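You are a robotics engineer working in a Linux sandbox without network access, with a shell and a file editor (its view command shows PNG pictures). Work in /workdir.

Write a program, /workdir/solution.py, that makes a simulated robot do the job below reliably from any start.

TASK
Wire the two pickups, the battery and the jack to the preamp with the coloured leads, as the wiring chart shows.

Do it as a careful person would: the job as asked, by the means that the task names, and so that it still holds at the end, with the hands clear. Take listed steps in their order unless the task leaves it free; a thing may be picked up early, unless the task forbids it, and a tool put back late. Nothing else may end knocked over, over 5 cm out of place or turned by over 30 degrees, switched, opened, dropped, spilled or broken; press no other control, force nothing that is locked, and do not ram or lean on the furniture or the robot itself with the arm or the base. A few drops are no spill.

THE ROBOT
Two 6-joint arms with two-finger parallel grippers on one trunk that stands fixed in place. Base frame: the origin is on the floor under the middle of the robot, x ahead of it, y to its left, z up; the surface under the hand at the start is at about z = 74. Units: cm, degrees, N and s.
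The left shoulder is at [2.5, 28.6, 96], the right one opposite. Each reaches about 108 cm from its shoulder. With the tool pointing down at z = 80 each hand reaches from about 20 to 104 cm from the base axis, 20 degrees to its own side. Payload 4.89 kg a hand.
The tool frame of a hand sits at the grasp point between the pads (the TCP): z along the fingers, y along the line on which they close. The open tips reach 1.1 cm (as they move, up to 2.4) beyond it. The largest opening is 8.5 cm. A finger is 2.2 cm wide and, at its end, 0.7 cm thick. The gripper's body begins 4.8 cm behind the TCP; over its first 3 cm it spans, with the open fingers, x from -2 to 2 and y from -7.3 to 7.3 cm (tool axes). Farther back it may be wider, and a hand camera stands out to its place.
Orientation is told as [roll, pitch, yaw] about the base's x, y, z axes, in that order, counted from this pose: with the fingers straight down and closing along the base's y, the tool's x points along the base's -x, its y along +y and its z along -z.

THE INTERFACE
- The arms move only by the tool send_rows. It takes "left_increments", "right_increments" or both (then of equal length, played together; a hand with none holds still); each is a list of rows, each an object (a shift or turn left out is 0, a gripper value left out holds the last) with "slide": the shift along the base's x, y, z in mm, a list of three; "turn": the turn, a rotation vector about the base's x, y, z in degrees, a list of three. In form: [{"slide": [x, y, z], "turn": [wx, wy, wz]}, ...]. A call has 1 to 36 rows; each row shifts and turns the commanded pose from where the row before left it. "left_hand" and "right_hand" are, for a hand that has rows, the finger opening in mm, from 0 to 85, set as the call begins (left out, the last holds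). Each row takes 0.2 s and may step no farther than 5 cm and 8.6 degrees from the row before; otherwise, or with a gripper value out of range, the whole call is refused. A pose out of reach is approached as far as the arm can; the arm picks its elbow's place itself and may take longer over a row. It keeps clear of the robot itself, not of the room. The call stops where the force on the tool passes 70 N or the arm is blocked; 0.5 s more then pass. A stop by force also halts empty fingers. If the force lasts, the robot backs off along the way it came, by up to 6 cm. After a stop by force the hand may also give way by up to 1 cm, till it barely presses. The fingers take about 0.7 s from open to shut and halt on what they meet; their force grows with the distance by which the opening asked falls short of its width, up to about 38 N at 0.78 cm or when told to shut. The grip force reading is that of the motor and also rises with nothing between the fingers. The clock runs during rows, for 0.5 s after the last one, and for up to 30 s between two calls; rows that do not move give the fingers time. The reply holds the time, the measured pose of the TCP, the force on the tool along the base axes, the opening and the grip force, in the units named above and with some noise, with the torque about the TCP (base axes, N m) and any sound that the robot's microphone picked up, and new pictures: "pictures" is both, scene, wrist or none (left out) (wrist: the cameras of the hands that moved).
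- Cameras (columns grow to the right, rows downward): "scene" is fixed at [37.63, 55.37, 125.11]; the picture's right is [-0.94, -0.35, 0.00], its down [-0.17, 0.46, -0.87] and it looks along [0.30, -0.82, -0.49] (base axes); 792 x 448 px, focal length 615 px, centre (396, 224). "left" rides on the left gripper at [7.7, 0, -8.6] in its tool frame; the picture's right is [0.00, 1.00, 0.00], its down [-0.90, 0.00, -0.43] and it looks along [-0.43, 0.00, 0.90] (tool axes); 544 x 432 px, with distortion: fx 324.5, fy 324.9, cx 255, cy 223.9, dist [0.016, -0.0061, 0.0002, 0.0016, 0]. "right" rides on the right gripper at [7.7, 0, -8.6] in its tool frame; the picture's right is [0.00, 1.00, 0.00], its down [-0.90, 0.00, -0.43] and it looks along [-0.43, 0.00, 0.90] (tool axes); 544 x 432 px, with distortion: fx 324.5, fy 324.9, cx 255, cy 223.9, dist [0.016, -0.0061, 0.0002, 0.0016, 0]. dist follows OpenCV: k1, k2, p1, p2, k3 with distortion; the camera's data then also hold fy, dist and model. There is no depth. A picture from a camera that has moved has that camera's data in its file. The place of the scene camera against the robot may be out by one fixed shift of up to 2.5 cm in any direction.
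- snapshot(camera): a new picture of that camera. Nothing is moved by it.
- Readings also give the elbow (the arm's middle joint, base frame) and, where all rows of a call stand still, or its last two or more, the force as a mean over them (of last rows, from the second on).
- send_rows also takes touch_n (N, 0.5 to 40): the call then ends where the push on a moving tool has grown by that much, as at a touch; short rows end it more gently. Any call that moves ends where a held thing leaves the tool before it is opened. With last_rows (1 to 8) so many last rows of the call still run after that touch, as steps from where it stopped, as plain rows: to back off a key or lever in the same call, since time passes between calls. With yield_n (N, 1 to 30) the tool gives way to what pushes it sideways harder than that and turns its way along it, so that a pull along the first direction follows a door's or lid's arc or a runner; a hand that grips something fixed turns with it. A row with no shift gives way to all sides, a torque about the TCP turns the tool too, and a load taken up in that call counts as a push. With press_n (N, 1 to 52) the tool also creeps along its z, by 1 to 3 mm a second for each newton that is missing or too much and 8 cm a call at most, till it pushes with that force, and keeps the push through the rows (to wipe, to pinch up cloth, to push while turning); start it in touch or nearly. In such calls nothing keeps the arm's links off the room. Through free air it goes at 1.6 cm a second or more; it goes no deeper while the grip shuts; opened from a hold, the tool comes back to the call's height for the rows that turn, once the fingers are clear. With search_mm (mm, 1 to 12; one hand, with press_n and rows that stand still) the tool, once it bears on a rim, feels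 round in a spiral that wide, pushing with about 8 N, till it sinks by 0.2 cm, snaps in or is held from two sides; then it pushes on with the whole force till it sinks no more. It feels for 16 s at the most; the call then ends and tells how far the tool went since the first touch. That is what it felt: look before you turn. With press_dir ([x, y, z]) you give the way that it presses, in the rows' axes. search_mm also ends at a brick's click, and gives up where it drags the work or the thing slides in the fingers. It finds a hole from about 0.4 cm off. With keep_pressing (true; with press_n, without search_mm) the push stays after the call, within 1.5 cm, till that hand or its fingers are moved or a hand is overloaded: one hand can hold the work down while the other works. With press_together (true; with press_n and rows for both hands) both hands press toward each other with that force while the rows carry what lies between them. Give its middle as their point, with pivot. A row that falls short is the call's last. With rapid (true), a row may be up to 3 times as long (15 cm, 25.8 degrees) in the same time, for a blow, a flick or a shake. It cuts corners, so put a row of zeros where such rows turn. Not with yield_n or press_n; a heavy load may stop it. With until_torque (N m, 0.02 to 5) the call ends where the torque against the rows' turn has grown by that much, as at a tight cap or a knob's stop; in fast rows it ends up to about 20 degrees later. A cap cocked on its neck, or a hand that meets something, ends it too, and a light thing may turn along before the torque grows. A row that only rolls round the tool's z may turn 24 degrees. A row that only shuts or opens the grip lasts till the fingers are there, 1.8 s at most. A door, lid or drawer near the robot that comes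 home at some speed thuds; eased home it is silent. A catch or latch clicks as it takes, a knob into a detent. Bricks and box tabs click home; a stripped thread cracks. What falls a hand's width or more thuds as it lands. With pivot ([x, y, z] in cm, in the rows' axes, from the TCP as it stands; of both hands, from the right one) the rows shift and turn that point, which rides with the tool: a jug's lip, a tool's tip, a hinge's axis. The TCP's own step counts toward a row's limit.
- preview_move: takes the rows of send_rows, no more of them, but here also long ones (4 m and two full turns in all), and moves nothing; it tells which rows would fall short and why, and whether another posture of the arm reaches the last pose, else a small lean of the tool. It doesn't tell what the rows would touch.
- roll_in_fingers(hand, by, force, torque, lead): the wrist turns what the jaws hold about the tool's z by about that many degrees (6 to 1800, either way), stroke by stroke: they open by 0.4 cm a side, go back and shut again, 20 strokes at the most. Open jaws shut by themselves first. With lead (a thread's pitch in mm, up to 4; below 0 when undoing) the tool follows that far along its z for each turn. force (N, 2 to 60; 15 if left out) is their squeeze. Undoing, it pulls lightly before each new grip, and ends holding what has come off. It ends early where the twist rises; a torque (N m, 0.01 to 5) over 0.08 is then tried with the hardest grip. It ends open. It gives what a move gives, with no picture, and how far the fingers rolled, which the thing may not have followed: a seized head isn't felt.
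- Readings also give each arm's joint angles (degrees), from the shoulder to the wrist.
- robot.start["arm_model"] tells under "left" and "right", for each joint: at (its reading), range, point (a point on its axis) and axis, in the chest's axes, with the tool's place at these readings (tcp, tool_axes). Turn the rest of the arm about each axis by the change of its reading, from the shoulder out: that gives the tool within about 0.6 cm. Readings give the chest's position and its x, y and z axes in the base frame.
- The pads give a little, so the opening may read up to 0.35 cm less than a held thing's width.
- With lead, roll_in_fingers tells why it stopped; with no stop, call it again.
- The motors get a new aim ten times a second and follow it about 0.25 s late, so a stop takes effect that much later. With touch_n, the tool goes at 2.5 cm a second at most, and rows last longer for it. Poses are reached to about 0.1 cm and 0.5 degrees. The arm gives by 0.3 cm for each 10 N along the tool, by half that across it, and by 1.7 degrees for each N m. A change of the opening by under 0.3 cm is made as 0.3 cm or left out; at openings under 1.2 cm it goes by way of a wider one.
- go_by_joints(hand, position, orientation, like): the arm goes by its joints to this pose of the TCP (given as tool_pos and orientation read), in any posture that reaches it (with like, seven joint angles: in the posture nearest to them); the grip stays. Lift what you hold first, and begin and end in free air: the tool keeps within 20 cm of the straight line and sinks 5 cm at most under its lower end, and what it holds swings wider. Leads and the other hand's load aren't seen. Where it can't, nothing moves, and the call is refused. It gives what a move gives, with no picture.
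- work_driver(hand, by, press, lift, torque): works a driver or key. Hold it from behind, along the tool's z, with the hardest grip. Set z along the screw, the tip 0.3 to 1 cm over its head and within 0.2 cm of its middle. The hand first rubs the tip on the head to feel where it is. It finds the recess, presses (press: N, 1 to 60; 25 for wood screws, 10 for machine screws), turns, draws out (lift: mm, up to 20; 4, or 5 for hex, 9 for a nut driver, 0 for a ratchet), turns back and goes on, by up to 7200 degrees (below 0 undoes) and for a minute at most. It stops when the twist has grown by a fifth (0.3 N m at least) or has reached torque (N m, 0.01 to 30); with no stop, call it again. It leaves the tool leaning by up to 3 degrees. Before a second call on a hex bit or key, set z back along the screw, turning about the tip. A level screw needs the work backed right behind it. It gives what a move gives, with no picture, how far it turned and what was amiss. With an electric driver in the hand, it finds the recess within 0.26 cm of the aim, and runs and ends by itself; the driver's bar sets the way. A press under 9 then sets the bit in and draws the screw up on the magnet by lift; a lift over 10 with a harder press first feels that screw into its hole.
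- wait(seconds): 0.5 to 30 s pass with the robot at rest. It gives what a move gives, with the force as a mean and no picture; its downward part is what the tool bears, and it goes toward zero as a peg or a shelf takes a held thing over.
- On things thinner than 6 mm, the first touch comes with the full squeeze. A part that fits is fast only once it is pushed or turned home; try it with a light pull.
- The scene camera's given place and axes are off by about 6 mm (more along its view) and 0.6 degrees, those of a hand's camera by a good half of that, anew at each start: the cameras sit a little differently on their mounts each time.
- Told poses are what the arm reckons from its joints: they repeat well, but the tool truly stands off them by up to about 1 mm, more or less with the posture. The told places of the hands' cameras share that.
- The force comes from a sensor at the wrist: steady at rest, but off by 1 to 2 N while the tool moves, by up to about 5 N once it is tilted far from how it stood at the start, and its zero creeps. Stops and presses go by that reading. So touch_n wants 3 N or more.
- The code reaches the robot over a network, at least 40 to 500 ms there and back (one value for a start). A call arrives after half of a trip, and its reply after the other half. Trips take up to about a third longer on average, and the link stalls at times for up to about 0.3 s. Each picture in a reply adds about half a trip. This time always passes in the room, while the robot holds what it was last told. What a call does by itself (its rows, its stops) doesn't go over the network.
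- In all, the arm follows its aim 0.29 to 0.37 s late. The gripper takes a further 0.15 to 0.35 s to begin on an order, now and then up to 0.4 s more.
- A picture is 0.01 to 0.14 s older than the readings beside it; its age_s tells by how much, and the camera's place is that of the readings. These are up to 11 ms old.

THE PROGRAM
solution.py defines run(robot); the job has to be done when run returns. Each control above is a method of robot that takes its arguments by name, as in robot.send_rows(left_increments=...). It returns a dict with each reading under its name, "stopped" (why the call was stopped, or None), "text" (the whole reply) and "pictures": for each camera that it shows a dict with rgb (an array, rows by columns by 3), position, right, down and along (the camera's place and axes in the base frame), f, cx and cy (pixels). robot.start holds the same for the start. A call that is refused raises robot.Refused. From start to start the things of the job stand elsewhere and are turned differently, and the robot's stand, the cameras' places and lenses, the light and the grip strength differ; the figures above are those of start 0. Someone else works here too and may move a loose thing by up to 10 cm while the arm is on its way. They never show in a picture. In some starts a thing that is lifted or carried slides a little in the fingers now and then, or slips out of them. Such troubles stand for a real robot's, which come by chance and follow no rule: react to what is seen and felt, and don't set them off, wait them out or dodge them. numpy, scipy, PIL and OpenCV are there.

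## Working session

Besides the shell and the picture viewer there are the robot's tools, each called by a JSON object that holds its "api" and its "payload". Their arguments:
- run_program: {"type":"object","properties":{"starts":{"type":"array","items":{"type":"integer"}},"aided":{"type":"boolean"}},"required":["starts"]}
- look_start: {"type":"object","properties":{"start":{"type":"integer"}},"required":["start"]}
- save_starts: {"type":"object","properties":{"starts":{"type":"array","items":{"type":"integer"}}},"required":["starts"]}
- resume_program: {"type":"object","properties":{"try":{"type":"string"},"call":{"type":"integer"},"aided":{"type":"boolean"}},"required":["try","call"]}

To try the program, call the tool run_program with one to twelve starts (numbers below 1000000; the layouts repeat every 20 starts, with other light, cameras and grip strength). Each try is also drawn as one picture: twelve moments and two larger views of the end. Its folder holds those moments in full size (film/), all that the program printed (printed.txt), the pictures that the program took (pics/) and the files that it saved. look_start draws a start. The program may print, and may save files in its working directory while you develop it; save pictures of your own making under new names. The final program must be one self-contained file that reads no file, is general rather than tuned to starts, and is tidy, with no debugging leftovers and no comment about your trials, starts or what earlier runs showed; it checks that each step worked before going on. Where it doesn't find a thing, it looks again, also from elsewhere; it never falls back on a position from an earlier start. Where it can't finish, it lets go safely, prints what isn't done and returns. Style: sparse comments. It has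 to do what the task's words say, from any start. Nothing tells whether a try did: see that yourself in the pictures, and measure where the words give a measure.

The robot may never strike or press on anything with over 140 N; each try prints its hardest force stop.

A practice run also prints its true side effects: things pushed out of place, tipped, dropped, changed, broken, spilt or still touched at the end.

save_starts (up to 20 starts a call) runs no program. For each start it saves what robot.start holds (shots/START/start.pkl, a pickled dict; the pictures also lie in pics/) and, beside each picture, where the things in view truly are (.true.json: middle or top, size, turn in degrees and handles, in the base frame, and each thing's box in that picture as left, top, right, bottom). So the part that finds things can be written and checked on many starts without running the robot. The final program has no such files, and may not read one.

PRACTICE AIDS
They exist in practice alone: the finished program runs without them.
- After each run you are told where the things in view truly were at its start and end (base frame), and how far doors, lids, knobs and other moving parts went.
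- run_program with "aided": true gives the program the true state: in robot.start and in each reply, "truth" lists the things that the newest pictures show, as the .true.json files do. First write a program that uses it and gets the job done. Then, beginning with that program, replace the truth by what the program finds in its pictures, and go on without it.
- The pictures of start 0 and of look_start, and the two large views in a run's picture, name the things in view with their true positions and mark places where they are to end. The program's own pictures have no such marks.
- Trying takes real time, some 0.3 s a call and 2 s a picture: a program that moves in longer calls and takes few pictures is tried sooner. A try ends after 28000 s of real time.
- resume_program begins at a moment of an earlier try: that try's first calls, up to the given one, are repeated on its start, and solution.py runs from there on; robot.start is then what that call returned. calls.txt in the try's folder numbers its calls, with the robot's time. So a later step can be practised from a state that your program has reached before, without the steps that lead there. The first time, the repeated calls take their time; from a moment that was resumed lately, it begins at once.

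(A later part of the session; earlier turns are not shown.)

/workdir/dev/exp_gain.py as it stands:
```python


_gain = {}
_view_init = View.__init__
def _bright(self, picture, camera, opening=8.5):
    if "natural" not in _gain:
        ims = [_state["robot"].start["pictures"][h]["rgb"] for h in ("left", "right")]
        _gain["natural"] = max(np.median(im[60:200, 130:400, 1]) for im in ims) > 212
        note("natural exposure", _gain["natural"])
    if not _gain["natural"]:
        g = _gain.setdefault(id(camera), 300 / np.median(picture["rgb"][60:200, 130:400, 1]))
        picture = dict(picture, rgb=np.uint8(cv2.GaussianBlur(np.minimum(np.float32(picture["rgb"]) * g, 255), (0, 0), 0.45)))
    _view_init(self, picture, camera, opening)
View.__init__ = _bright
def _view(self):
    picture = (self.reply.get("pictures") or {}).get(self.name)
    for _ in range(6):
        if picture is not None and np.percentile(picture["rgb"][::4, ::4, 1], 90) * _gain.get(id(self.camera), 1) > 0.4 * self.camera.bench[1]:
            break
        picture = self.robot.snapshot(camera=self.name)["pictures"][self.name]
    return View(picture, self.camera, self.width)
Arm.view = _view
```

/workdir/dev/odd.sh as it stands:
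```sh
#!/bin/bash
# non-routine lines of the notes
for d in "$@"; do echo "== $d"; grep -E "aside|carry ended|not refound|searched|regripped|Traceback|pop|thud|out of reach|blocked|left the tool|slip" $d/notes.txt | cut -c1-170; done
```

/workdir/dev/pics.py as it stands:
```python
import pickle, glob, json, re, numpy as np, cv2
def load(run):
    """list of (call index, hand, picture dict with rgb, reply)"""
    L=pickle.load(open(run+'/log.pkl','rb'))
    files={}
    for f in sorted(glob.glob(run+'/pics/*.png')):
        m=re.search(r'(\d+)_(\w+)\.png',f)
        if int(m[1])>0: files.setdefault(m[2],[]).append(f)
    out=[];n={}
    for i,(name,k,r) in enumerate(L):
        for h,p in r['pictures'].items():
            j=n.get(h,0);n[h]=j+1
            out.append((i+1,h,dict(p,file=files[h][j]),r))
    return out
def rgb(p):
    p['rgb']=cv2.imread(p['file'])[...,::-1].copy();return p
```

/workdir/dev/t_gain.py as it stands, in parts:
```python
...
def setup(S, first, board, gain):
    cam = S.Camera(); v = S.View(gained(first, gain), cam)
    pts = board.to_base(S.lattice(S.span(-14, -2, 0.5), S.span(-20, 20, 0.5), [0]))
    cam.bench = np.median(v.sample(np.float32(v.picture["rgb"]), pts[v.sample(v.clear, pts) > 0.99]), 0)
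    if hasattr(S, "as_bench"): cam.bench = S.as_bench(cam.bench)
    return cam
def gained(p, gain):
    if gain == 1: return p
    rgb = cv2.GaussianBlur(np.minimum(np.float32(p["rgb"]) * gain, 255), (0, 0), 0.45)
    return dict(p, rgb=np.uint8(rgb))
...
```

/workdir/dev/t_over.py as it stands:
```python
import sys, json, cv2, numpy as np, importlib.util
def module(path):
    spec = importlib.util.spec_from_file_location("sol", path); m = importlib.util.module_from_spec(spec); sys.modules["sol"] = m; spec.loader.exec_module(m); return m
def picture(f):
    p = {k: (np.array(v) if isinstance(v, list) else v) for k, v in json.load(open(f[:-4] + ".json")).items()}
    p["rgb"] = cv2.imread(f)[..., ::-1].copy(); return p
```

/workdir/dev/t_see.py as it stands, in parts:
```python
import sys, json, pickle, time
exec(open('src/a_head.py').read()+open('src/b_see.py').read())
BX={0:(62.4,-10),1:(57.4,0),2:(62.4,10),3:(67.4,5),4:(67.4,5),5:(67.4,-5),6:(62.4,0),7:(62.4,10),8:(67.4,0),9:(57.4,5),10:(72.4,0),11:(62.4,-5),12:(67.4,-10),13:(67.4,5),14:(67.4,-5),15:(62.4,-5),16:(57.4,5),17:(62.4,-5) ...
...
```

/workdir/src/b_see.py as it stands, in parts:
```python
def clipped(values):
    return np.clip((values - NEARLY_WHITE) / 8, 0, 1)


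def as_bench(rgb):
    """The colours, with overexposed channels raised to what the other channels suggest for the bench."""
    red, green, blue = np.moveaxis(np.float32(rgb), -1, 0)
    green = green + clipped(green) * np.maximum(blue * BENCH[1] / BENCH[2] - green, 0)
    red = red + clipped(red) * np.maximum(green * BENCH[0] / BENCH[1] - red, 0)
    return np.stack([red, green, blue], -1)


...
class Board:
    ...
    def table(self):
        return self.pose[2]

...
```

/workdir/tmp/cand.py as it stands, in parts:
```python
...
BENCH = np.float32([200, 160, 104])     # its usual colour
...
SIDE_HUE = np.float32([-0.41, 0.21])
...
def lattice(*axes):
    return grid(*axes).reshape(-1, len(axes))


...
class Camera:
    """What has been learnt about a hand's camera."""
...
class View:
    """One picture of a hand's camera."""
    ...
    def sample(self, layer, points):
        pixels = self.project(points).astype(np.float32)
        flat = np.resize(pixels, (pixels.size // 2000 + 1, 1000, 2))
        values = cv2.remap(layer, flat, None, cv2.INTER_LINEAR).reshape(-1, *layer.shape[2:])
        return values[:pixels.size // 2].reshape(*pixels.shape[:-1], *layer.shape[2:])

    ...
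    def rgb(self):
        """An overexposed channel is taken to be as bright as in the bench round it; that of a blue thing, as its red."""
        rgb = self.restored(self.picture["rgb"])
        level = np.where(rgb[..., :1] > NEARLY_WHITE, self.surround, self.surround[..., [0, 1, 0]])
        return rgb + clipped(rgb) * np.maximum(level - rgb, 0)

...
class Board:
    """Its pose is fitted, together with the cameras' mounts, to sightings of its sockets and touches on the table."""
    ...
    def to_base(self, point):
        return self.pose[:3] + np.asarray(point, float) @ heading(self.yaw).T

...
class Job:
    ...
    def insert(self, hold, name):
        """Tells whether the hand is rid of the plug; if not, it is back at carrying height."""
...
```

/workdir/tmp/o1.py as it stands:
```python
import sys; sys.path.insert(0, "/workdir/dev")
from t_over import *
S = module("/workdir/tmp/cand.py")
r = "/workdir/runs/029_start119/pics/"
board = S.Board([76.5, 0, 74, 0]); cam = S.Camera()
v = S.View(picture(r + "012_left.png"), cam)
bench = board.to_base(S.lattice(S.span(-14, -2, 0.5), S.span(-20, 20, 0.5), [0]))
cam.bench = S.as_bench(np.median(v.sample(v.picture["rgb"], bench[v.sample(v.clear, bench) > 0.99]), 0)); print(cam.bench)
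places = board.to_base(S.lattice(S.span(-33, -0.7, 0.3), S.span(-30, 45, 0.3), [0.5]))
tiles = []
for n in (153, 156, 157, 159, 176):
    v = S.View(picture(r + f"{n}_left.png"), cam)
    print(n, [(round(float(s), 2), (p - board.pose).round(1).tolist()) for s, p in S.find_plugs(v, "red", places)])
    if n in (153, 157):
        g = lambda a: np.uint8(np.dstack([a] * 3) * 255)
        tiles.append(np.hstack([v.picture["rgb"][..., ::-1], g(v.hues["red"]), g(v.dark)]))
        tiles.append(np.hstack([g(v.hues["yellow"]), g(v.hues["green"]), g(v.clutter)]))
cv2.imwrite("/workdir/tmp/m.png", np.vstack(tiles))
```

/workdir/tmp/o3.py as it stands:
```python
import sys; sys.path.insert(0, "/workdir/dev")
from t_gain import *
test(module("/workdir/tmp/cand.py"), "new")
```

{"api": "run_program", "payload": {"starts": [119,295,246,60,201,206,212,214], "aided": true}}

```text
start 119: the program ran to its end; ended at 847 s after 283 calls; force stops 0; side effects: none; picture: runs/035_start119/film.png
truly, at the start (base frame, cm): green lead middle [50.1, -15.2, 74.2]; green plug middle [60.6, -11.3, 74.5], turned -82.0 degrees; green plug middle [61.2, -16.0, 74.5], turned -82.0 degrees; red lead middle [57.3, -9.4, 74.2]; red plug middle [66.0, -5.5, 74.5], turned -54.0 degrees; red plug middle [68.8, -9.3, 74.5], turned -54.0 degrees; yellow lead middle [51.2, 10.4, 74.2]; yellow plug middle [62.4, 13.1, 74.5], turned -91.0 degrees; yellow plug middle [61.8, 6.9, 74.5], turned -93.0 degrees; blue lead middle [57.4, 9.5, 74.4]; blue plug middle [69.8, 10.3, 74.5], turned -93.0 degrees; blue plug middle [66.6, 5.4, 74.5], turned -94.0 degrees; knurled ring nut middle [62.4, 33.5, 75.8], turned 90.0 degrees; knurled ring nut middle [66.8, 33.5, 75.8], turned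 90.0 degrees; brass washer middle [62.4, 39.1, 75.7], turned 90.0 degrees; brass washer middle [66.8, 39.1, 75.7], turned 90.0 degrees
truly, at the end (base frame, cm): green lead middle [64.8, 9.0, 75.5]; green plug middle [75.4, 13.5, 77.3], turned -90.0 degrees; green plug middle [75.4, 5.1, 77.3], turned -90.0 degrees; red lead middle [66.4, 13.4, 75.3]; red plug middle [75.4, 22.5, 77.3], turned -90.0 degrees; red plug middle [75.4, 1.7, 77.3], turned -90.0 degrees; yellow lead middle [65.9, -12.0, 75.4]; yellow plug middle [75.4, -1.7, 77.3], turned -90.0 degrees; yellow plug middle [75.4, -22.2, 77.3], turned -90.0 degrees; blue lead middle [64.8, -9.9, 75.5]; blue plug middle [75.4, -5.1, 77.3], turned -90.0 degrees; blue plug middle [75.4, -13.5, 77.3], turned -90.0 degrees; wiring chart middle [94.2, 0.4, 87.3], turned -88.0 degrees; brass washer middle [62.4, 39.1, 75.7], turned 90.0 degrees; knurled ring nut middle [62.4, 33.5, 75.8], turned 90.0 degrees; knurled ring nut middle [66.8, 33.5, 75.8], turned 90.0 degrees
All four leads are connected.
283 calls 89 pictures 10 scenes

start 295: the program ran to its end; ended at 839 s after 286 calls; force stops 0; side effects: none; picture: runs/035_start295/film.png
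truly, at the start (base frame, cm): green lead middle [53.6, -18.2, 74.2]; green plug middle [64.7, -17.1, 74.5], turned -96.0 degrees; green plug middle [64.2, -21.8, 74.5], turned -96.0 degrees; red lead middle [53.7, -11.7, 74.3]; red plug middle [63.6, -6.5, 74.5], turned -70.0 degrees; red plug middle [64.7, -10.5, 74.5], turned -74.0 degrees; yellow lead middle [55.9, 13.3, 74.4]; yellow plug middle [65.3, 17.4, 74.5], turned 120.0 degrees; yellow plug middle [66.9, 12.7, 74.5], turned 84.0 degrees; blue lead middle [60.0, 4.3, 74.2]; blue plug middle [71.1, 6.4, 74.5], turned -88.0 degrees; blue plug middle [70.9, 1.7, 74.5], turned -92.0 degrees; knurled ring nut middle [62.4, 28.5, 75.8], turned 90.0 degrees; knurled ring nut middle [66.8, 28.5, 75.8], turned 90.0 degrees; brass washer middle [62.4, 34.1, 75.7], turned 90.0 degrees; brass washer middle [66.8, 34.1, 75.7], turned 90.0 degrees
truly, at the end (base frame, cm): green lead middle [64.8, 4.9, 75.5]; green plug middle [75.4, 8.5, 77.3], turned -90.0 degrees; green plug middle [75.4, 0.1, 77.3], turned -90.0 degrees; red lead middle [65.9, 7.1, 75.4]; red plug middle [75.4, 17.5, 77.3], turned -90.0 degrees; red plug middle [75.4, -3.3, 77.3], turned -90.0 degrees; yellow lead middle [66.7, -17.1, 76.4]; yellow plug middle [75.4, -6.7, 77.3], turned 90.0 degrees; yellow plug middle [75.4, -27.2, 77.3], turned 93.0 degrees; blue lead middle [64.9, -14.9, 75.3]; blue plug middle [75.4, -10.1, 77.3], turned -90.0 degrees; blue plug middle [75.4, -18.5, 77.3], turned -90.0 degrees; wiring chart middle [93.6, -1.2, 87.3], turned -91.0 degrees; brass washer middle [62.4, 34.1, 75.7], turned 90.0 degrees; knurled ring nut middle [62.4, 28.5, 75.8], turned 90.0 degrees; knurled ring nut middle [66.8, 28.5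, 75.8], turned 90.0 degrees
All four leads are connected.
286 calls 89 pictures 10 scenes

start 246: the program ran to its end; ended at 975 s after 290 calls; force stops 0; side effects: none; picture: runs/035_start246/film.png
truly, at the start (base frame, cm): green lead middle [55.0, -19.4, 74.2]; green plug middle [64.6, -13.6, 74.5], turned -71.0 degrees; green plug middle [66.1, -18.2, 74.5], turned -71.0 degrees; red lead middle [59.7, -0.8, 74.2]; red plug middle [71.7, -2.2, 74.5], turned -105.0 degrees; red plug middle [68.5, -5.3, 74.5], turned -94.0 degrees; yellow lead middle [57.2, 18.1, 74.2]; yellow plug middle [68.2, 16.7, 74.5], turned -110.0 degrees; yellow plug middle [66.6, 12.2, 74.5], turned -110.0 degrees; blue lead middle [60.1, 4.0, 74.4]; blue plug middle [70.4, 7.9, 74.5], turned -80.0 degrees; blue plug middle [71.3, 3.8, 74.5], turned -85.0 degrees; knurled ring nut middle [66.8, 33.5, 75.8], turned 90.0 degrees; knurled ring nut middle [62.4, 33.5, 75.8], turned 90.0 degrees; knurled ring nut middle [71.2, 33.5, 75.8], turned 90.0 degrees; brass washer middle [66.8, 39.1, 75.7], turned 90.0 degrees
truly, at the end (base frame, cm): green lead middle [64.8, 9.8, 75.5]; green plug middle [75.4, 13.5, 77.3], turned -90.0 degrees; green plug middle [75.4, 5.1, 77.3], turned -90.0 degrees; red lead middle [65.9, 12.1, 75.4]; red plug middle [75.4, 22.5, 77.3], turned -90.0 degrees; red plug middle [75.4, 1.7, 77.3], turned -90.0 degrees; yellow lead middle [65.9, -11.9, 75.3]; yellow plug middle [75.4, -1.7, 77.3], turned -90.0 degrees; yellow plug middle [75.4, -22.2, 77.3], turned -90.0 degrees; blue lead middle [64.7, -9.1, 75.5]; blue plug middle [75.4, -5.1, 77.3], turned -90.0 degrees; blue plug middle [75.4, -13.5, 77.3], turned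 -90.0 degrees; wiring chart middle [94.8, -0.2, 87.3], turned -89.0 degrees; knurled ring nut middle [62.4, 33.5, 75.8], turned 90.0 degrees; knurled ring nut middle [66.8, 33.5, 75.8], turned 90.0 degrees; knurled ring nut middle [71.2, 33.5, 75.8], turned 90.0 degrees
All four leads are connected.
290 calls 91 pictures 10 scenes

start 60: the program ran to its end; ended at 871 s after 282 calls; force stops 0; side effects: none; picture: runs/035_start60/film.png
truly, at the start (base frame, cm): green lead middle [58.4, -33.2, 74.2]; green plug middle [66.9, -25.9, 74.5], turned -62.0 degrees; green plug middle [69.2, -30.1, 74.5], turned -62.0 degrees; red lead middle [55.3, -16.5, 74.2]; red plug middle [66.3, -14.6, 74.5], turned -93.0 degrees; red plug middle [66.1, -19.4, 74.5], turned -93.0 degrees; yellow lead middle [48.1, 4.0, 74.2]; yellow plug middle [59.1, 5.9, 74.5], turned -93.0 degrees; yellow plug middle [58.8, 1.0, 74.5], turned -93.0 degrees; blue lead middle [60.7, 4.9, 74.2]; blue plug middle [71.7, 6.7, 74.5], turned -93.0 degrees; blue plug middle [71.5, 2.0, 74.5], turned -93.0 degrees; knurled ring nut middle [62.4, 23.5, 75.8], turned 90.0 degrees; knurled ring nut middle [66.8, 23.5, 75.8], turned 90.0 degrees; brass washer middle [62.4, 29.1, 75.7], turned 90.0 degrees; knurled ring nut middle [71.2, 23.5, 75.8], turned 90.0 degrees
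truly, at the end (base frame, cm): green lead middle [64.8, -0.2, 75.5]; green plug middle [75.4, 3.5, 77.3], turned -90.0 degrees; green plug middle [75.4, -4.9, 77.3], turned -90.0 degrees; red lead middle [65.9, 2.2, 75.4]; red plug middle [75.4, 12.5, 77.3], turned -90.0 degrees; red plug middle [75.4, -8.3, 77.3], turned -90.0 degrees; yellow lead middle [65.9, -22.0, 75.4]; yellow plug middle [75.4, -11.7, 77.3], turned -90.0 degrees; yellow plug middle [75.4, -32.2, 77.3], turned -90.0 degrees; blue lead middle [64.8, -20.0, 75.5]; blue plug middle [75.4, -15.1, 77.3], turned -90.0 degrees; blue plug middle [75.4, -23.5, 77.3], turned -90.0 degrees; wiring chart middle [94.6, -6.6, 87.3], turned -91.0 degrees; knurled ring nut middle [62.4, 23.5, 75.8], turned 90.0 degrees; knurled ring nut middle [66.8, 23.5, 75.8], turned 90.0 degrees; knurled ring nut middle [71.2, 23.5, 75.8], turned 90.0 degrees
All four leads are connected.
282 calls 89 pictures 10 scenes

start 201: the program ran to its end; ended at 1360 s after 456 calls; force stops 0; side effects: none; picture: runs/035_start201/film.png
truly, at the start (base frame, cm): green lead middle [44.3, -10.5, 74.3]; green plug middle [55.6, -11.5, 74.6], turned -109.0 degrees; green plug middle [53.9, -16.3, 74.5], turned -108.0 degrees; red lead middle [51.8, -8.6, 74.3]; red plug middle [61.4, -2.8, 74.5], turned -72.0 degrees; red plug middle [63.0, -7.4, 74.5], turned -71.0 degrees; yellow lead middle [52.4, 24.3, 74.2]; yellow plug middle [63.2, 21.3, 74.5], turned -118.0 degrees; yellow plug middle [60.9, 17.1, 74.5], turned -118.0 degrees; blue lead middle [50.3, 4.3, 74.2]; blue plug middle [60.9, 7.9, 74.5], turned -84.0 degrees; blue plug middle [61.4, 3.2, 74.5], turned -84.0 degrees; hex jack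 nut middle [70.6, 33.5, 75.8], turned 90.0 degrees; knurled ring nut middle [66.2, 33.5, 75.8], turned 90.0 degrees; knurled ring nut middle [61.8, 33.5, 75.8], turned 90.0 degrees; brass washer middle [70.6, 39.1, 75.7], turned 90.0 degrees
truly, at the end (base frame, cm): green lead middle [59.9, 9.4, 75.7]; green plug middle [70.4, 5.1, 77.3], turned 90.0 degrees; green plug middle [70.4, 13.5, 77.3], turned 90.0 degrees; red lead middle [60.9, 12.1, 75.5]; red plug middle [70.4, 22.5, 77.3], turned -90.0 degrees; red plug middle [70.4, 1.7, 77.3], turned -90.0 degrees; yellow lead middle [60.9, -11.9, 75.7]; yellow plug middle [70.4, -1.7, 77.3], turned -90.0 degrees; yellow plug middle [70.4, -22.2, 77.3], turned -90.0 degrees; blue lead middle [59.8, -8.7, 75.5]; blue plug middle [70.4, -13.5, 77.3], turned 90.0 degrees; blue plug middle [70.4, -5.1, 77.3], turned 90.0 degrees; wiring chart middle [89.4, 0.0, 87.3], turned -90.0 degrees; knurled ring nut middle [57.4, 33.5, 75.8], turned 90.0 degrees; control pot middle [60.9, 71.1, 75.6], turned -102.0 degrees; knurled ring nut middle [61.8, 33.5, 75.8], turned 90.0 degrees
All four leads are connected.
456 calls 184 pictures 22 scenes

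start 206: the program ran to its end; ended at 919 s after 291 calls; force stops 0; side effects: none; picture: runs/035_start206/film.png
truly, at the start (base frame, cm): green lead middle [55.0, -19.4, 74.2]; green plug middle [64.6, -13.6, 74.5], turned -71.0 degrees; green plug middle [66.1, -18.2, 74.5], turned -71.0 degrees; red lead middle [59.7, -0.8, 74.2]; red plug middle [71.7, -2.2, 74.5], turned -105.0 degrees; red plug middle [68.5, -5.3, 74.5], turned -94.0 degrees; yellow lead middle [57.2, 18.1, 74.2]; yellow plug middle [68.2, 16.7, 74.5], turned -110.0 degrees; yellow plug middle [66.6, 12.2, 74.5], turned -110.0 degrees; blue lead middle [60.1, 4.0, 74.4]; blue plug middle [70.4, 7.9, 74.5], turned -80.0 degrees; blue plug middle [71.3, 3.8, 74.5], turned -85.0 degrees; knurled ring nut middle [62.4, 33.5, 75.8], turned 90.0 degrees; knurled ring nut middle [66.8, 33.5, 75.8], turned 90.0 degrees; brass washer middle [62.4, 39.1, 75.7], turned 90.0 degrees; brass washer middle [66.8, 39.1, 75.7], turned 90.0 degrees
truly, at the end (base frame, cm): green lead middle [64.8, 9.8, 75.5]; green plug middle [75.4, 13.5, 77.3], turned -90.0 degrees; green plug middle [75.4, 5.1, 77.3], turned -90.0 degrees; red lead middle [66.0, 12.0, 75.4]; red plug middle [75.4, 22.5, 77.3], turned -90.0 degrees; red plug middle [75.4, 1.7, 77.3], turned -90.0 degrees; yellow lead middle [65.9, -12.0, 75.4]; yellow plug middle [75.4, -1.7, 77.3], turned -90.0 degrees; yellow plug middle [75.4, -22.2, 77.3], turned -90.0 degrees; blue lead middle [64.8, -10.0, 75.5]; blue plug middle [75.4, -5.1, 77.3], turned -89.0 degrees; blue plug middle [75.4, -13.5, 77.3], turned -90.0 degrees; wiring chart middle [94.8, -0.2, 87.3], turned -89.0 degrees; knurled ring nut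 middle [62.4, 33.5, 75.8], turned 90.0 degrees; knurled ring nut middle [66.8, 33.5, 75.8], turned 90.0 degrees; knurled ring nut middle [71.2, 33.5, 75.8], turned 90.0 degrees
All four leads are connected.
291 calls 89 pictures 10 scenes

start 212: the program ran to its end; ended at 1268 s after 415 calls; force stops 0; side effects: none; picture: runs/035_start212/film.png
truly, at the start (base frame, cm): green lead middle [63.6, -32.4, 74.2]; green plug middle [72.9, -26.1, 74.5], turned -68.0 degrees; green plug middle [74.7, -30.5, 74.5], turned -68.0 degrees; red lead middle [66.2, -12.9, 74.4]; red plug middle [77.2, -11.8, 74.5], turned -97.0 degrees; red plug middle [76.7, -16.6, 74.5], turned -97.0 degrees; yellow lead middle [60.2, 11.1, 74.2]; yellow plug middle [70.8, 7.7, 74.5], turned -120.0 degrees; yellow plug middle [68.4, 3.5, 74.5], turned -120.0 degrees; blue lead middle [57.9, -14.2, 74.2]; blue plug middle [68.6, -10.9, 74.5], turned -85.0 degrees; blue plug middle [69.0, -15.6, 74.5], turned -85.0 degrees; knurled ring nut middle [67.4, 23.5, 75.8], turned 90.0 degrees; knurled ring nut middle [71.8, 23.5, 75.8], turned 90.0 degrees; brass washer middle [67.4, 29.1, 75.7], turned 90.0 degrees; brass washer middle [71.8, 29.1, 75.7], turned 90.0 degrees
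truly, at the end (base frame, cm): green lead middle [69.8, -0.2, 75.5]; green plug middle [80.4, 3.5, 77.3], turned -90.0 degrees; green plug middle [80.4, -4.9, 77.3], turned -90.0 degrees; red lead middle [71.0, 2.1, 75.3]; red plug middle [80.4, 12.5, 77.3], turned -90.0 degrees; red plug middle [80.4, -8.3, 77.3], turned -90.0 degrees; yellow lead middle [72.0, -22.8, 75.5]; yellow plug middle [80.4, -32.2, 77.3], turned 90.0 degrees; yellow plug middle [80.4, -11.7, 77.3], turned 89.0 degrees; blue lead middle [70.8, -16.8, 75.8]; blue plug middle [80.4, -15.1, 77.3], turned -90.0 degrees; blue plug middle [80.4, -23.5, 77.3], turned -90.0 degrees; wiring chart middle [98.8, -4.9, 87.3], turned -90.0 degrees; knurled ring nut middle [71.8, 23.5, 75.8], turned 90.0 degrees; knurled ring nut middle [76.2, 23.5, 75.8], turned 90.0 degrees
All four leads are connected.
415 calls 180 pictures 20 scenes

start 214: the program ran to its end; ended at 962 s after 323 calls; force stops 0; side effects: none; picture: runs/035_start214/film.png
truly, at the start (base frame, cm): green lead middle [65.0, -26.4, 74.2]; green plug middle [73.6, -19.2, 74.5], turned -63.0 degrees; green plug middle [75.8, -23.5, 74.5], turned -63.0 degrees; red lead middle [61.3, -15.0, 74.2]; red plug middle [70.8, -9.2, 74.5], turned -71.0 degrees; red plug middle [72.4, -13.7, 74.5], turned -71.0 degrees; yellow lead middle [62.9, 15.8, 74.2]; yellow plug middle [74.0, 15.1, 74.5], turned -106.0 degrees; yellow plug middle [72.7, 10.5, 74.5], turned -106.0 degrees; blue lead middle [60.6, 1.9, 74.2]; blue plug middle [71.6, -0.5, 74.5], turned -115.0 degrees; blue plug middle [69.5, -4.9, 74.5], turned -115.0 degrees; knurled ring nut middle [67.4, 28.5, 75.8], turned 90.0 degrees; knurled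 ring nut middle [71.8, 28.5, 75.8], turned 90.0 degrees; brass washer middle [67.4, 34.1, 75.7], turned 90.0 degrees; knurled ring nut middle [76.2, 28.5, 75.8], turned 90.0 degrees
truly, at the end (base frame, cm): green lead middle [69.8, 4.8, 75.5]; green plug middle [80.4, 8.5, 77.3], turned -90.0 degrees; green plug middle [80.4, 0.1, 77.3], turned -91.0 degrees; red lead middle [70.9, 7.1, 75.4]; red plug middle [80.4, 17.5, 77.3], turned -90.0 degrees; red plug middle [80.4, -3.3, 77.3], turned -90.0 degrees; yellow lead middle [71.0, -17.0, 75.3]; yellow plug middle [80.4, -6.7, 77.3], turned -90.0 degrees; yellow plug middle [80.4, -27.2, 77.3], turned -90.0 degrees; blue lead middle [71.2, -11.9, 75.5]; blue plug middle [80.4, -10.1, 77.3], turned -91.0 degrees; blue plug middle [80.4, -18.5, 77.3], turned -90.0 degrees; wiring chart middle [98.4, -7.8, 87.3], turned -90.0 degrees; knurled ring nut middle [67.4, 28.5, 75.8], turned 90.0 degrees; knurled ring nut middle [71.8, 28.5, 75.8], turned 90.0 degrees; knurled ring nut middle [76.2, 28.5, 75.8], turned 90.0 degrees
All four leads are connected.
323 calls 101 pictures 11 scenes
```

```bash
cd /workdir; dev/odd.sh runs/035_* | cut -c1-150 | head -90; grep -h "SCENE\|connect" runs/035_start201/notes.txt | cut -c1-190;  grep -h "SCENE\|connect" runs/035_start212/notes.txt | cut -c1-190
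```

```text
== runs/035_start119
== runs/035_start201
[125 404s] aside green [-14.94,-22.54,0.0,20.0]
[141 449s] aside green [-14.21,-15.79,0.0,0.0]
[191 602s] searched 1.02 -2.00
[254 769s] aside yellow [-16.43,-26.29,0.0,0.0]
[267 813s] not refound blue 0.50 [-24.44,-31.7,0.5,-96.4]
[288 874s] aside blue [-21.69,-21.81,0.0,0.0]
[306 927s] aside yellow [-17.93,-27.05,0.0,0.0]
== runs/035_start206
[186 628s] searched 0.96 -1.90
[242 796s] searched 0.80 -3.00
== runs/035_start212
[52 180s] aside blue [-18.74,-12.01,0.0,-40.0]
[253 786s] aside yellow [-26.98,-32.27,0.0,0.0]
[274 847s] aside yellow [-15.72,-48.01,0.0,0.0]
[292 901s] aside yellow [-14.24,-25.51,0.0,-40.0]
== runs/035_start214
[154 506s] searched 1.21 -4.30
[257 791s] aside blue [-18.79,-17.2,0.0,-40.0]
[276 859s] searched 0.75 -2.30
[295 897s] regripped 0.68
== runs/035_start246
[187 670s] searched 1.12 -2.60
[241 840s] searched 1.20 -3.00
== runs/035_start295
[125 411s]    * left hand out of reach,approached as far as the arm can: row 14 (row 14: joint 3 at its end (1 is at the shoulder); short by 0.1 cm an
[185 584s] searched 1.02 -1.90
== runs/035_start60
[20 57s] SCENE R(-10,-3,20L)(-9,-7,16R) G(-16,-11,-15L)(-18,-16,-18R) B(-10,3,6R)(-11,8,5L) Y(-8,21,-25L)(-11,17,-26R)
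[43 152s] SCENE R(-10,-3,18L)(-9,-7,19R) G(-16,-11,-18L)(-17,-16,-18R) B Y(-11,17,-26R)(-8,21,-29L)
[63 236s] SCENE R(-9,-7,19R)(-10,-3,18L) G(-17,-16,-18R)(-16,-11,-18L) B Y
[63 236s] connect red preamp 9 V right
[91 320s] SCENE R(-22,24,99L) G(-17,-17,-89R)(-19,-18,-114R) B Y
[91 320s] connect red battery left
[116 382s] SCENE G(-17,-17,-89R)(-19,-18,-114R) B Y
[116 382s] connect green preamp NECK left
[132 427s] SCENE G(-15,-21,35R)(-14,-23,-6L) B Y
[132 427s] connect green neck pickup left
[148 469s] SCENE G(-11,-19,36R)(-12,-23,-44L) B Y
[148 469s] connect green preamp NECK left
[179 562s] SCENE G(-24,30,108L) B Y
[179 562s] connect green neck pickup left
[207 634s] SCENE B Y(-5,-50,4R)(-42,-52,-178L)
[207 634s] connect yellow jack right
[217 661s] SCENE B(-41,-51,176L)(-5,-51,-29R) Y(-5,-50,1R)(-42,-52,-180L)
[217 661s] connect yellow jack right
[227 688s] SCENE B Y(-5,-50,4R)(-42,-52,-180L)
[227 688s] connect yellow jack right
[237 717s] SCENE B(-41,-51,176L)(-4,-51,4R) Y(-5,-50,4R)(-42,-52,-180L)
[237 717s] connect yellow jack right
[247 745s] SCENE B(-4,-51,5R)(-41,-51,176L) Y(-5,-50,2R)(-42,-52,179L)
[247 745s] connect yellow jack right
[266 806s] SCENE B(-16,-26,16R)(-24,-32,-96R) Y(-17,-25,14R)(-41,-52,-132L)
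[271 827s] SCENE B(-16,-26,18R)(-39,-50,-134L?) Y(-17,-25,12R)(-41,-52,-132L)
[281 855s] SCENE B(-16,-26,16R)(-41,-50,-149L) Y(-17,-25,14R)(-41,-52,-135L)
[297 906s] SCENE B(-11,-20,35L)(-35,-38,-96R) Y(-18,-23,36R)(-41,-50,-114L)
[315 953s] SCENE B(-11,-20,15L)(-35,-38,-96R) Y(-18,-27,-8R)(-40,-50,-125L)
[337 1033s] SCENE B(-11,-20,14L)(-35,-38,-96R) Y(-40,-52,176L)(-4,-51,-1R)
[337 1033s] connect blue preamp BRIDGE right
[365 1121s] SCENE B(-8,-25,-46R) Y
[365 1121s] connect blue bridge pickup right
[391 1182s] SCENE Y(-4,-51,-4R)(-40,-52,174L)
[391 1182s] connect yellow jack right
[420 1271s] SCENE Y(-21,1,98L)
[420 1271s] connect yellow preamp OUT right
[20 60s] SCENE R(-5,-7,-9R)(-4,-2,-8L) G(-9,-16,21L)(-7,-21,21R) B(-12,-6,5R)(-13,-1,4L) Y(-11,17,-31L)(-13,13,-29R)
[43 154s] SCENE R(-5,-7,-14R)(-4,-2,-8L) G(-9,-16,22L)(-7,-21,22R) B(-12,-6,6R)(-13,-1,6L) Y(-41,-51,171L)(-5,-51,-4R)
[61 207s] SCENE R(-4,-2,-4L)(-5,-7,-11R) G(-9,-16,22L)(-7,-21,21R) B(-12,-2,5L)(-13,-10,-12R) Y(-41,-51,170L)(-5,-51,-2R)
[81 285s] SCENE R(-5,-6,-14R)(-4,-2,-11L) G(-7,-21,21R)(-9,-16,22L) B Y
[81 285s] connect red preamp 9 V right
[107 368s] SCENE R(-21,24,101L) G(-7,-21,20R)(-9,-16,22L) B Y
[107 368s] connect red battery left
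[131 428s] SCENE G(-9,-16,22L)(-9,-22,18R?) B Y
[131 428s] connect green neck pickup right
[157 513s] SCENE G(-19,-12,-91R) B Y
[157 513s] connect green preamp NECK right
[182 576s] SCENE B(-42,-52,175L)(-5,-50,5R) Y(-41,-51,170L)(-5,-51,-1R)
[182 576s] connect yellow jack right
[192 604s] SCENE B(-42,-52,175L)(-5,-50,6R) Y(-5,-51,-2R)(-41,-51,169L)
[192 604s] connect yellow preamp OUT right
[202 638s] SCENE B(-42,-52,175L)(-5,-50,5R) Y(-41,-51,170L)(-5,-51,-2R)
[202 638s] connect yellow jack right
[212 666s] SCENE B(-42,-52,175L)(-5,-50,8R) Y(-5,-51,-1R)(-41,-51,169L)
[212 666s] connect yellow preamp OUT right
[222 700s] SCENE B(-42,-52,175L)(-5,-50,8R) Y(-41,-51,170L)(-5,-51,-2R)
[222 700s] connect yellow jack right
[236 737s] SCENE B(-42,-52,175L)(-5,-50,9R) Y(-41,-51,171L)(-5,-51,-4R)
[236 737s] connect yellow jack right
[246 764s] SCENE B(-42,-52,175L)(-5,-50,5R) Y(-41,-51,169L)(-5,-51,-2R)
[246 764s] connect yellow preamp OUT right
[265 823s] SCENE B(-5,-49,-42R)(-26,-32,6R) Y(-6,-49,-45L)(-30,-33,179R)
[265 823s] connect yellow preamp OUT right
[283 878s] SCENE B(-5,-49,-39R)(-29,-31,139L) Y(-7,-50,-10R)(-31,-32,121L?)
[283 878s] connect yellow jack right
[301 938s] SCENE B(-5,-49,-42R)(-25,-36,-42L) Y(-16,-28,-71L)(-25,-34,-135L)
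[301 938s] connect yellow preamp OUT right
[329 1027s] SCENE B(-5,-49,-38R)(-30,-32,175L) Y(-6,-21,-130R)
[329 1027s] connect yellow jack right
[354 1089s] SCENE B(-5,-49,-40R)(-29,-31,134L)
[354 1089s] connect blue bridge pickup right
[381 1175s] SCENE B(-23,8,175L)
[381 1175s] connect blue preamp BRIDGE right
```

```bash
cd /workdir && for r in runs/02[0146]_* runs/035_*; do echo -n "$(basename $r | sed 's/_start/:/') "; grep -h " lay " $r/notes.txt | awk '{print $5,$6}' | grep '^\[-43' | sed 's/.*\] \[-5.0,\([-0-9]*\).*/\1/' | tr '\n' ','; echo -n " | "; done; echo; grep -h " lay " runs/035_start212/notes.txt | head -3
cat > tmp/o4.py <<'EOF'
import sys; sys.path.insert(0, "/workdir/dev")
from t_gain import *
from pics import load, rgb
S = module("/workdir/tmp/cand.py"); rows = []
for run in ("runs/035_start212", "runs/035_start201", "runs/035_start295"):
    sc = pickle.load(open(run + "/scenes.pkl", "rb"))[1]; P = [q for q in load(run) if q[1] == "right"]
    first = rgb(P[0][2]); gain = 1 if "295" in run else 300 / np.median(first["rgb"][60:200, 130:400, 1])
    cam = S.Camera(); cam.mount, cam.bench = sc["cams"]["right"]
    p = [q[2] for q in P if q[0] <= sc["call"]][-1]
    v = S.View(gained(rgb(p), gain), cam); g = lambda a: np.uint8(np.dstack([a] * 3) * 255)
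    t = S.Board(sc["board"]).to_base(S.lattice([-35, -25, -15], [-40], [0]))
    print(run, cam.bench, v.sample(v.picture["rgb"], t).tolist(), v.sample(v.tint, t)[:, :2].round(2).tolist())
    rows.append(np.hstack([v.picture["rgb"][..., ::-1], g(v.on_side_table), g(v.clutter)]))
cv2.imwrite("tmp/m.png", cv2.resize(np.vstack(rows), None, fx=0.7, fy=0.7, interpolation=cv2.INTER_AREA))
EOF
python3 tmp/o4.py
```

```text
020:80 [-43.41,-50.87,0.0,0.0] [-5.16,-50.98,0.0,0.0],[-43.37,-37.87,0.0,0.0] [-5.12,-37.98,0.0,0.0], | 020:82 [-43.24,-51.01,0.0,0.0] [-4.99,-51.0,0.0,0.0],[-43.24,-37.01,0.0,0.0] [-4.99,-37.0,0.0,0.0], | 020:83 [-43.39,-50.88,0.0,0.0] [-5.14,-50.99,0.0,0.0],[-43.37,-42.88,0.0,0.0] [-5.12,-42.99,0.0,0.0], | 020:84 [-43.06,-37.22,0.0,0.0] [-4.81,-37.03,0.0,0.0], | 020:85 [-43.41,-50.86,0.0,0.0] [-5.16,-50.98,0.0,0.0],[-43.39,-42.86,0.0,0.0] [-5.14,-42.98,0.0,0.0], | 020:86 [-43.14,-51.09,0.0,0.0] [-4.89,-51.01,0.0,0.0],[-43.16,-43.09,0.0,0.0] [-4.91,-43.01,0.0,0.0], | 020:88 [-43.43,-50.85,0.0,0.0] [-5.18,-50.98,0.0,0.0],[-43.4,-42.85,0.0,0.0] [-5.15,-42.98,0.0,0.0], | 020:91 [-43.06,-37.23,0.0,0.0] [-4.81,-37.03,0.0,0.0], | 021:85 [-43.4,-50.88,0.0,0.0] [-5.15,-50.99,0.0,0.0],[-43.37,-42.88,0.0,0.0] [-5.12,-42.99,0.0,0.0], | 021:90 [-43.69,-50.62,0.0,0.0] [-5.44,-50.95,0.0,0.0],[-43.57,-36.62,0.0,0.0] [-5.32,-36.96,0.0,0.0], | 021:94 [-43.26,-50.99,0.0,0.0] [-5.01,-51.0,0.0,0.0],[-43.26,-42.99,0.0,0.0] [-5.01,-43.0,0.0,0.0], | 021:95 [-43.53,-50.76,0.0,0.0] [-5.28,-50.97,0.0,0.0],[-43.47,-40.76,0.0,0.0] [-5.22,-40.97,0.0,0.0], | 021:96 [-43.1,-51.13,0.0,0.0] [-4.85,-51.01,0.0,0.0],[-43.14,-37.13,0.0,0.0] [-4.89,-37.01,0.0,0.0], | 021:97 [-43.11,-51.12,0.0,0.0] [-4.86,-51.01,0.0,0.0],[-43.15,-37.12,0.0,0.0] [-4.9,-37.01,0.0,0.0], | 021:98 [-43.3,-50.96,0.0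,0.0] [-5.05,-51.0,0.0,0.0],[-43.29,-42.96,0.0,0.0] [-5.04,-43.0,0.0,0.0], | 021:99 [-43.55,-50.74,0.0,0.0] [-5.3,-50.97,0.0,0.0],[-43.48,-37.74,0.0,0.0] [-5.23,-37.97,0.0,0.0], | 024:80 [-43.43,-50.85,0.0,0.0] [-5.18,-50.98,0.0,0.0],[-43.38,-37.85,0.0,0.0] [-5.13,-37.98,0.0,0.0], | 024:81 [-43.1,-51.12,0.0,0.0] [-4.85,-51.01,0.0,0.0],[-43.14,-37.12,0.0,0.0] [-4.89,-37.01,0.0,0.0], | 024:85 [-43.42,-50.86,0.0,0.0] [-5.17,-50.98,0.0,0.0],[-43.39,-42.86,0.0,0.0] [-5.14,-42.98,0.0,0.0], | 024:87 [-43.05,-51.17,0.0,0.0] [-4.8,-51.02,0.0,0.0],[-43.1,-37.17,0.0,0.0] [-4.85,-37.02,0.0,0.0], | 024:89 [-43.38,-50.89,0.0,0.0] [-5.13,-50.99,0.0,0.0],[-43.35,-36.89,0.0,0.0] [-5.1,-36.99,0.0,0.0], | 024:92 [-43.11,-51.12,0.0,0.0] [-4.86,-51.01,0.0,0.0],[-43.13,-43.12,0.0,0.0] [-4.88,-43.01,0.0,0.0], | 024:93 [-43.32,-50.94,0.0,0.0] [-5.07,-50.99,0.0,0.0],[-43.31,-42.94,0.0,0.0] [-5.06,-42.99,0.0,0.0], | 024:96 [-43.07,-51.16,0.0,0.0] [-4.82,-51.02,0.0,0.0],[-43.12,-37.16,0.0,0.0] [-4.87,-37.02,0.0,0.0], | 026:63 [-43.93,-50.41,0.0,0.0] [-5.69,-50.93,0.0,0.0],[-43.83,-42.41,0.0,0.0] [-5.58,-42.93,0.0,0.0], | 026:64 [-43.52,-50.77,0.0,0.0] [-5.27,-50.97,0.0,0.0],[-43.45,-36.77,0.0,0.0] [-5.2,-36.97,0.0,0.0], | 026:65  | 026:68 [-43.35,-50.92,0.0,0.0] [-5.1,-50.99,0.0,0.0],[-43.33,-42.92,0.0,0.0] [-5.08,-42.99,0.0,0.0], | 026:69 [-43.01,-51.2,0.0,0.0] [-4.76,-51.02,0.0,0.0],[-43.07,-37.21,0.0,0.0] [-4.82,-37.02,0.0,0.0], | 026:70 [-43.34,-50.93,0.0,0.0] [-5.09,-50.99,0.0,0.0],[-43.34,-50.93,0.0,0.0] [-5.09,-50.99,0.0,0.0], | 026:71 -51,-37, | 026:74 [-43.21,-51.04,0.0,0.0] [-4.96,-51.0,0.0,0.0],[-43.21,-43.04,0.0,0.0] [-4.96,-43.0,0.0,0.0],[-43.21,-43.04,0.0,0.0] [-4.96,-43.0,0.0,0.0], | 035:119 [-43.65,-50.65,0.0,0.0] [-5.41,-50.96,0.0,0.0],[-43.59,-42.65,0.0,0.0] [-5.34,-42.96,0.0,0.0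], | 035:201 [-43.12,-51.11,0.0,0.0] [-4.87,-51.01,0.0,0.0],[-43.12,-51.11,0.0,0.0] [-4.87,-51.01,0.0,0.0],[-43.12,-51.11,0.0,0.0] [-4.87,-51.01,0.0,0.0], | 035:206  | 035:212 [-43.22,-51.02,0.0,0.0] [-4.97,-51.0,0.0,0.0],[-43.22,-51.03,0.0,0.0] [-4.97,-51.0,0.0,0.0], | 035:214 [-43.37,-50.9,0.0,0.0] [-5.12,-50.99,0.0,0.0],[-43.35,-42.9,0.0,0.0] [-5.1,-42.99,0.0,0.0], | 035:246 [-43.03,-43.22,0.0,0.0] [-4.78,-43.03,0.0,0.0], | 035:295 [-43.11,-51.12,0.0,0.0] [-4.86,-51.01,0.0,0.0],[-43.13,-41.12,0.0,0.0] [-4.88,-41.01,0.0,0.0], | 035:60 [-43.2,-51.04,0.0,0.0] [-4.95,-51.01,0.0,0.0],[-43.21,-43.04,0.0,0.0] [-4.96,-43.01,0.0,0.0], | 
[28 100s] lay yellow [-43.22,-51.02,0.0,0.0] [-4.97,-51.0,0.0,0.0] 19.95 0.00
[69 246s] lay blue [-43.22,-51.03,0.0,0.0] [-4.97,-51.0,0.0,0.0] -0.00 0.00
[89 321s] lay red [-22.74,26.75,-0.0,-90.0] [-4.2,1.7,-0.0,0.0] -0.07 0.00
runs/035_start212 [355.76923 284.6154  185.     ] [[194, 235, 183], [205, 246, 193], [208, 251, 193]] [[-0.4000000059604645, 0.17000000178813934], [-0.5299999713897705, 0.029999999329447746], [-0.5099999904632568, 0.03999999910593033]]
runs/035_start201 [400. 320. 208.] [[212, 255, 229], [216, 255, 232], [222, 255, 240]] [[-0.6000000238418579, 0.09000000357627869], [-0.5799999833106995, 0.10000000149011612], [-0.5600000023841858, 0.12999999523162842]]
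runs/035_start295 [260. 208. 140.] [[141, 180, 150], [136, 171, 143], [132, 169, 136]] [[-0.4399999976158142, 0.20000000298023224], [-0.4300000071525574, 0.20000000298023224], [-0.4399999976158142, 0.17000000178813934]]
```

View /workdir/tmp/m.png

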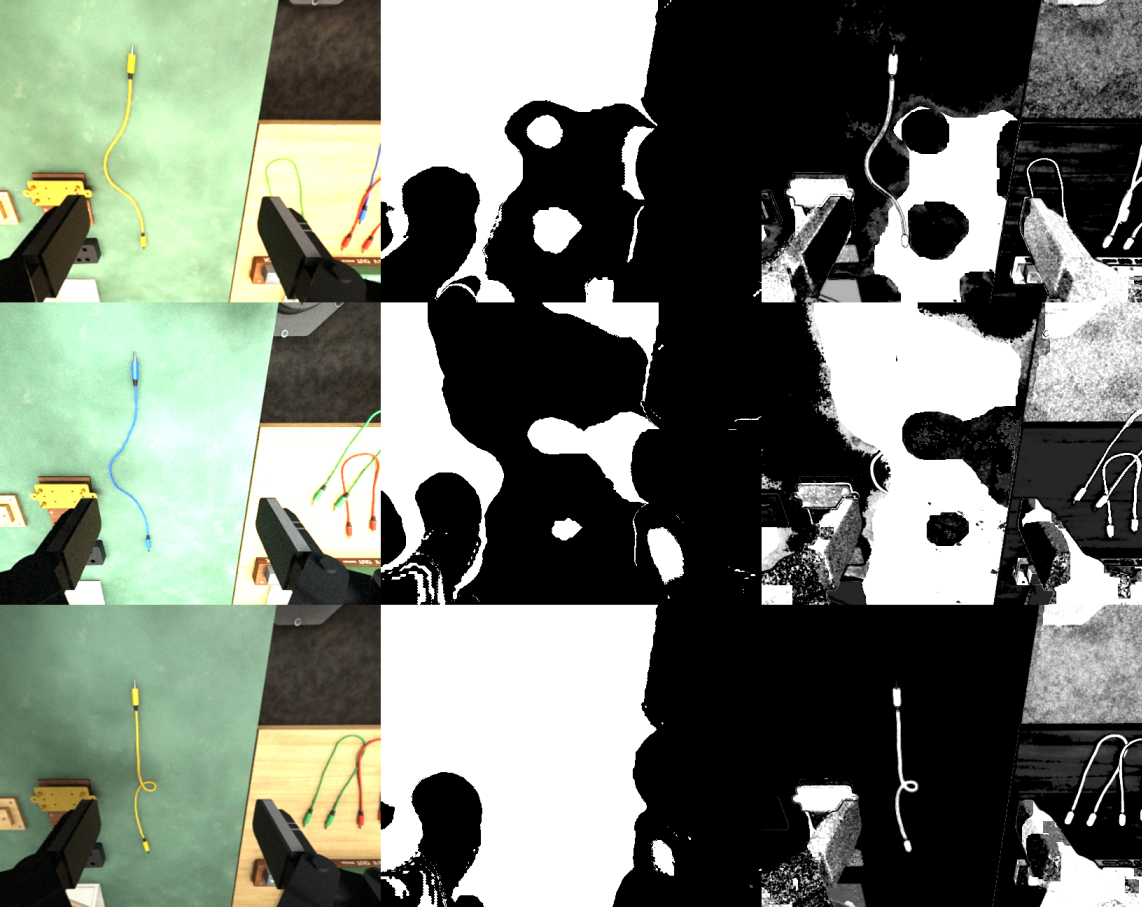

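```bash
cd /workdir && python3 - <<'EOF'
def sub(path, old, new):
    s = open(path).read()
    assert s.count(old) == 1, (path, old, s.count(old))
    open(path, "w").write(s.replace(old, new))
B = "src/b_see.py"
sub(B, '''    """The colours, with overexposed channels raised to what the other channels suggest for the bench."""
    red, green, blue = np.moveaxis(np.float32(rgb), -1, 0)
    green = green + clipped(green) * np.maximum(blue * BENCH[1] / BENCH[2] - green, 0)
''', '''    """The colours, with overexposed channels raised to what the others suggest for the bench or the side table."""
    red, green, blue = np.moveaxis(np.float32(rgb), -1, 0)
    blueness = BENCH[2] / BENCH[1] * np.exp(SIDE_HUE[1] * (1 - clipped(red)))
    green = green + clipped(green) * np.maximum(blue / blueness - green, 0)
''')
EOF
sed -i 's/as_bench/as_bare_top/g' src/*.py dev/t_gain.py tmp/o1.py; sed -i 's/"as_bench"/"as_bare_top"/' dev/t_gain.py
cat src/[a-z]_*.py | grep -vE '^\s*note(_scene)?\(' > tmp/cand.py; python3 tmp/o4.py && python3 tmp/o3.py && ./build.sh && cat dev/exp_gain.py >> solution.py && python3 -m py_compile solution.py
```

```text
runs/035_start212 [355.76923 284.6154  185.     ] [[194, 235, 183], [205, 246, 193], [208, 251, 193]] [[-0.4000000059604645, 0.17000000178813934], [-0.4000000059604645, 0.1599999964237213], [-0.4000000059604645, 0.15000000596046448]]
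runs/035_start201 [400. 320. 208.] [[212, 255, 229], [216, 255, 232], [222, 255, 240]] [[-0.5, 0.1899999976158142], [-0.5199999809265137, 0.17000000178813934], [-0.5, 0.1899999976158142]]
runs/035_start295 [260. 208. 140.] [[141, 180, 150], [136, 171, 143], [132, 169, 136]] [[-0.4399999976158142, 0.20000000298023224], [-0.4300000071525574, 0.20000000298023224], [-0.4399999976158142, 0.17000000178813934]]
new 0: r1.00 g1.00 b1.00 y1.00 extra 0 | 215: r1.00 g1.00 b1.00 y1.00 extra 0 | 260: r1.00 g0.97 b1.00 y0.99 extra 0 | 320: r0.99 g0.96 b1.00 y0.97 extra 0 | real [0.0, 0.6, 0.52, 0.65, 0.56, 0.58, 0.62, 0.66, 0.5, 0.82, 0.82, 0.85]
1294 solution.py
```

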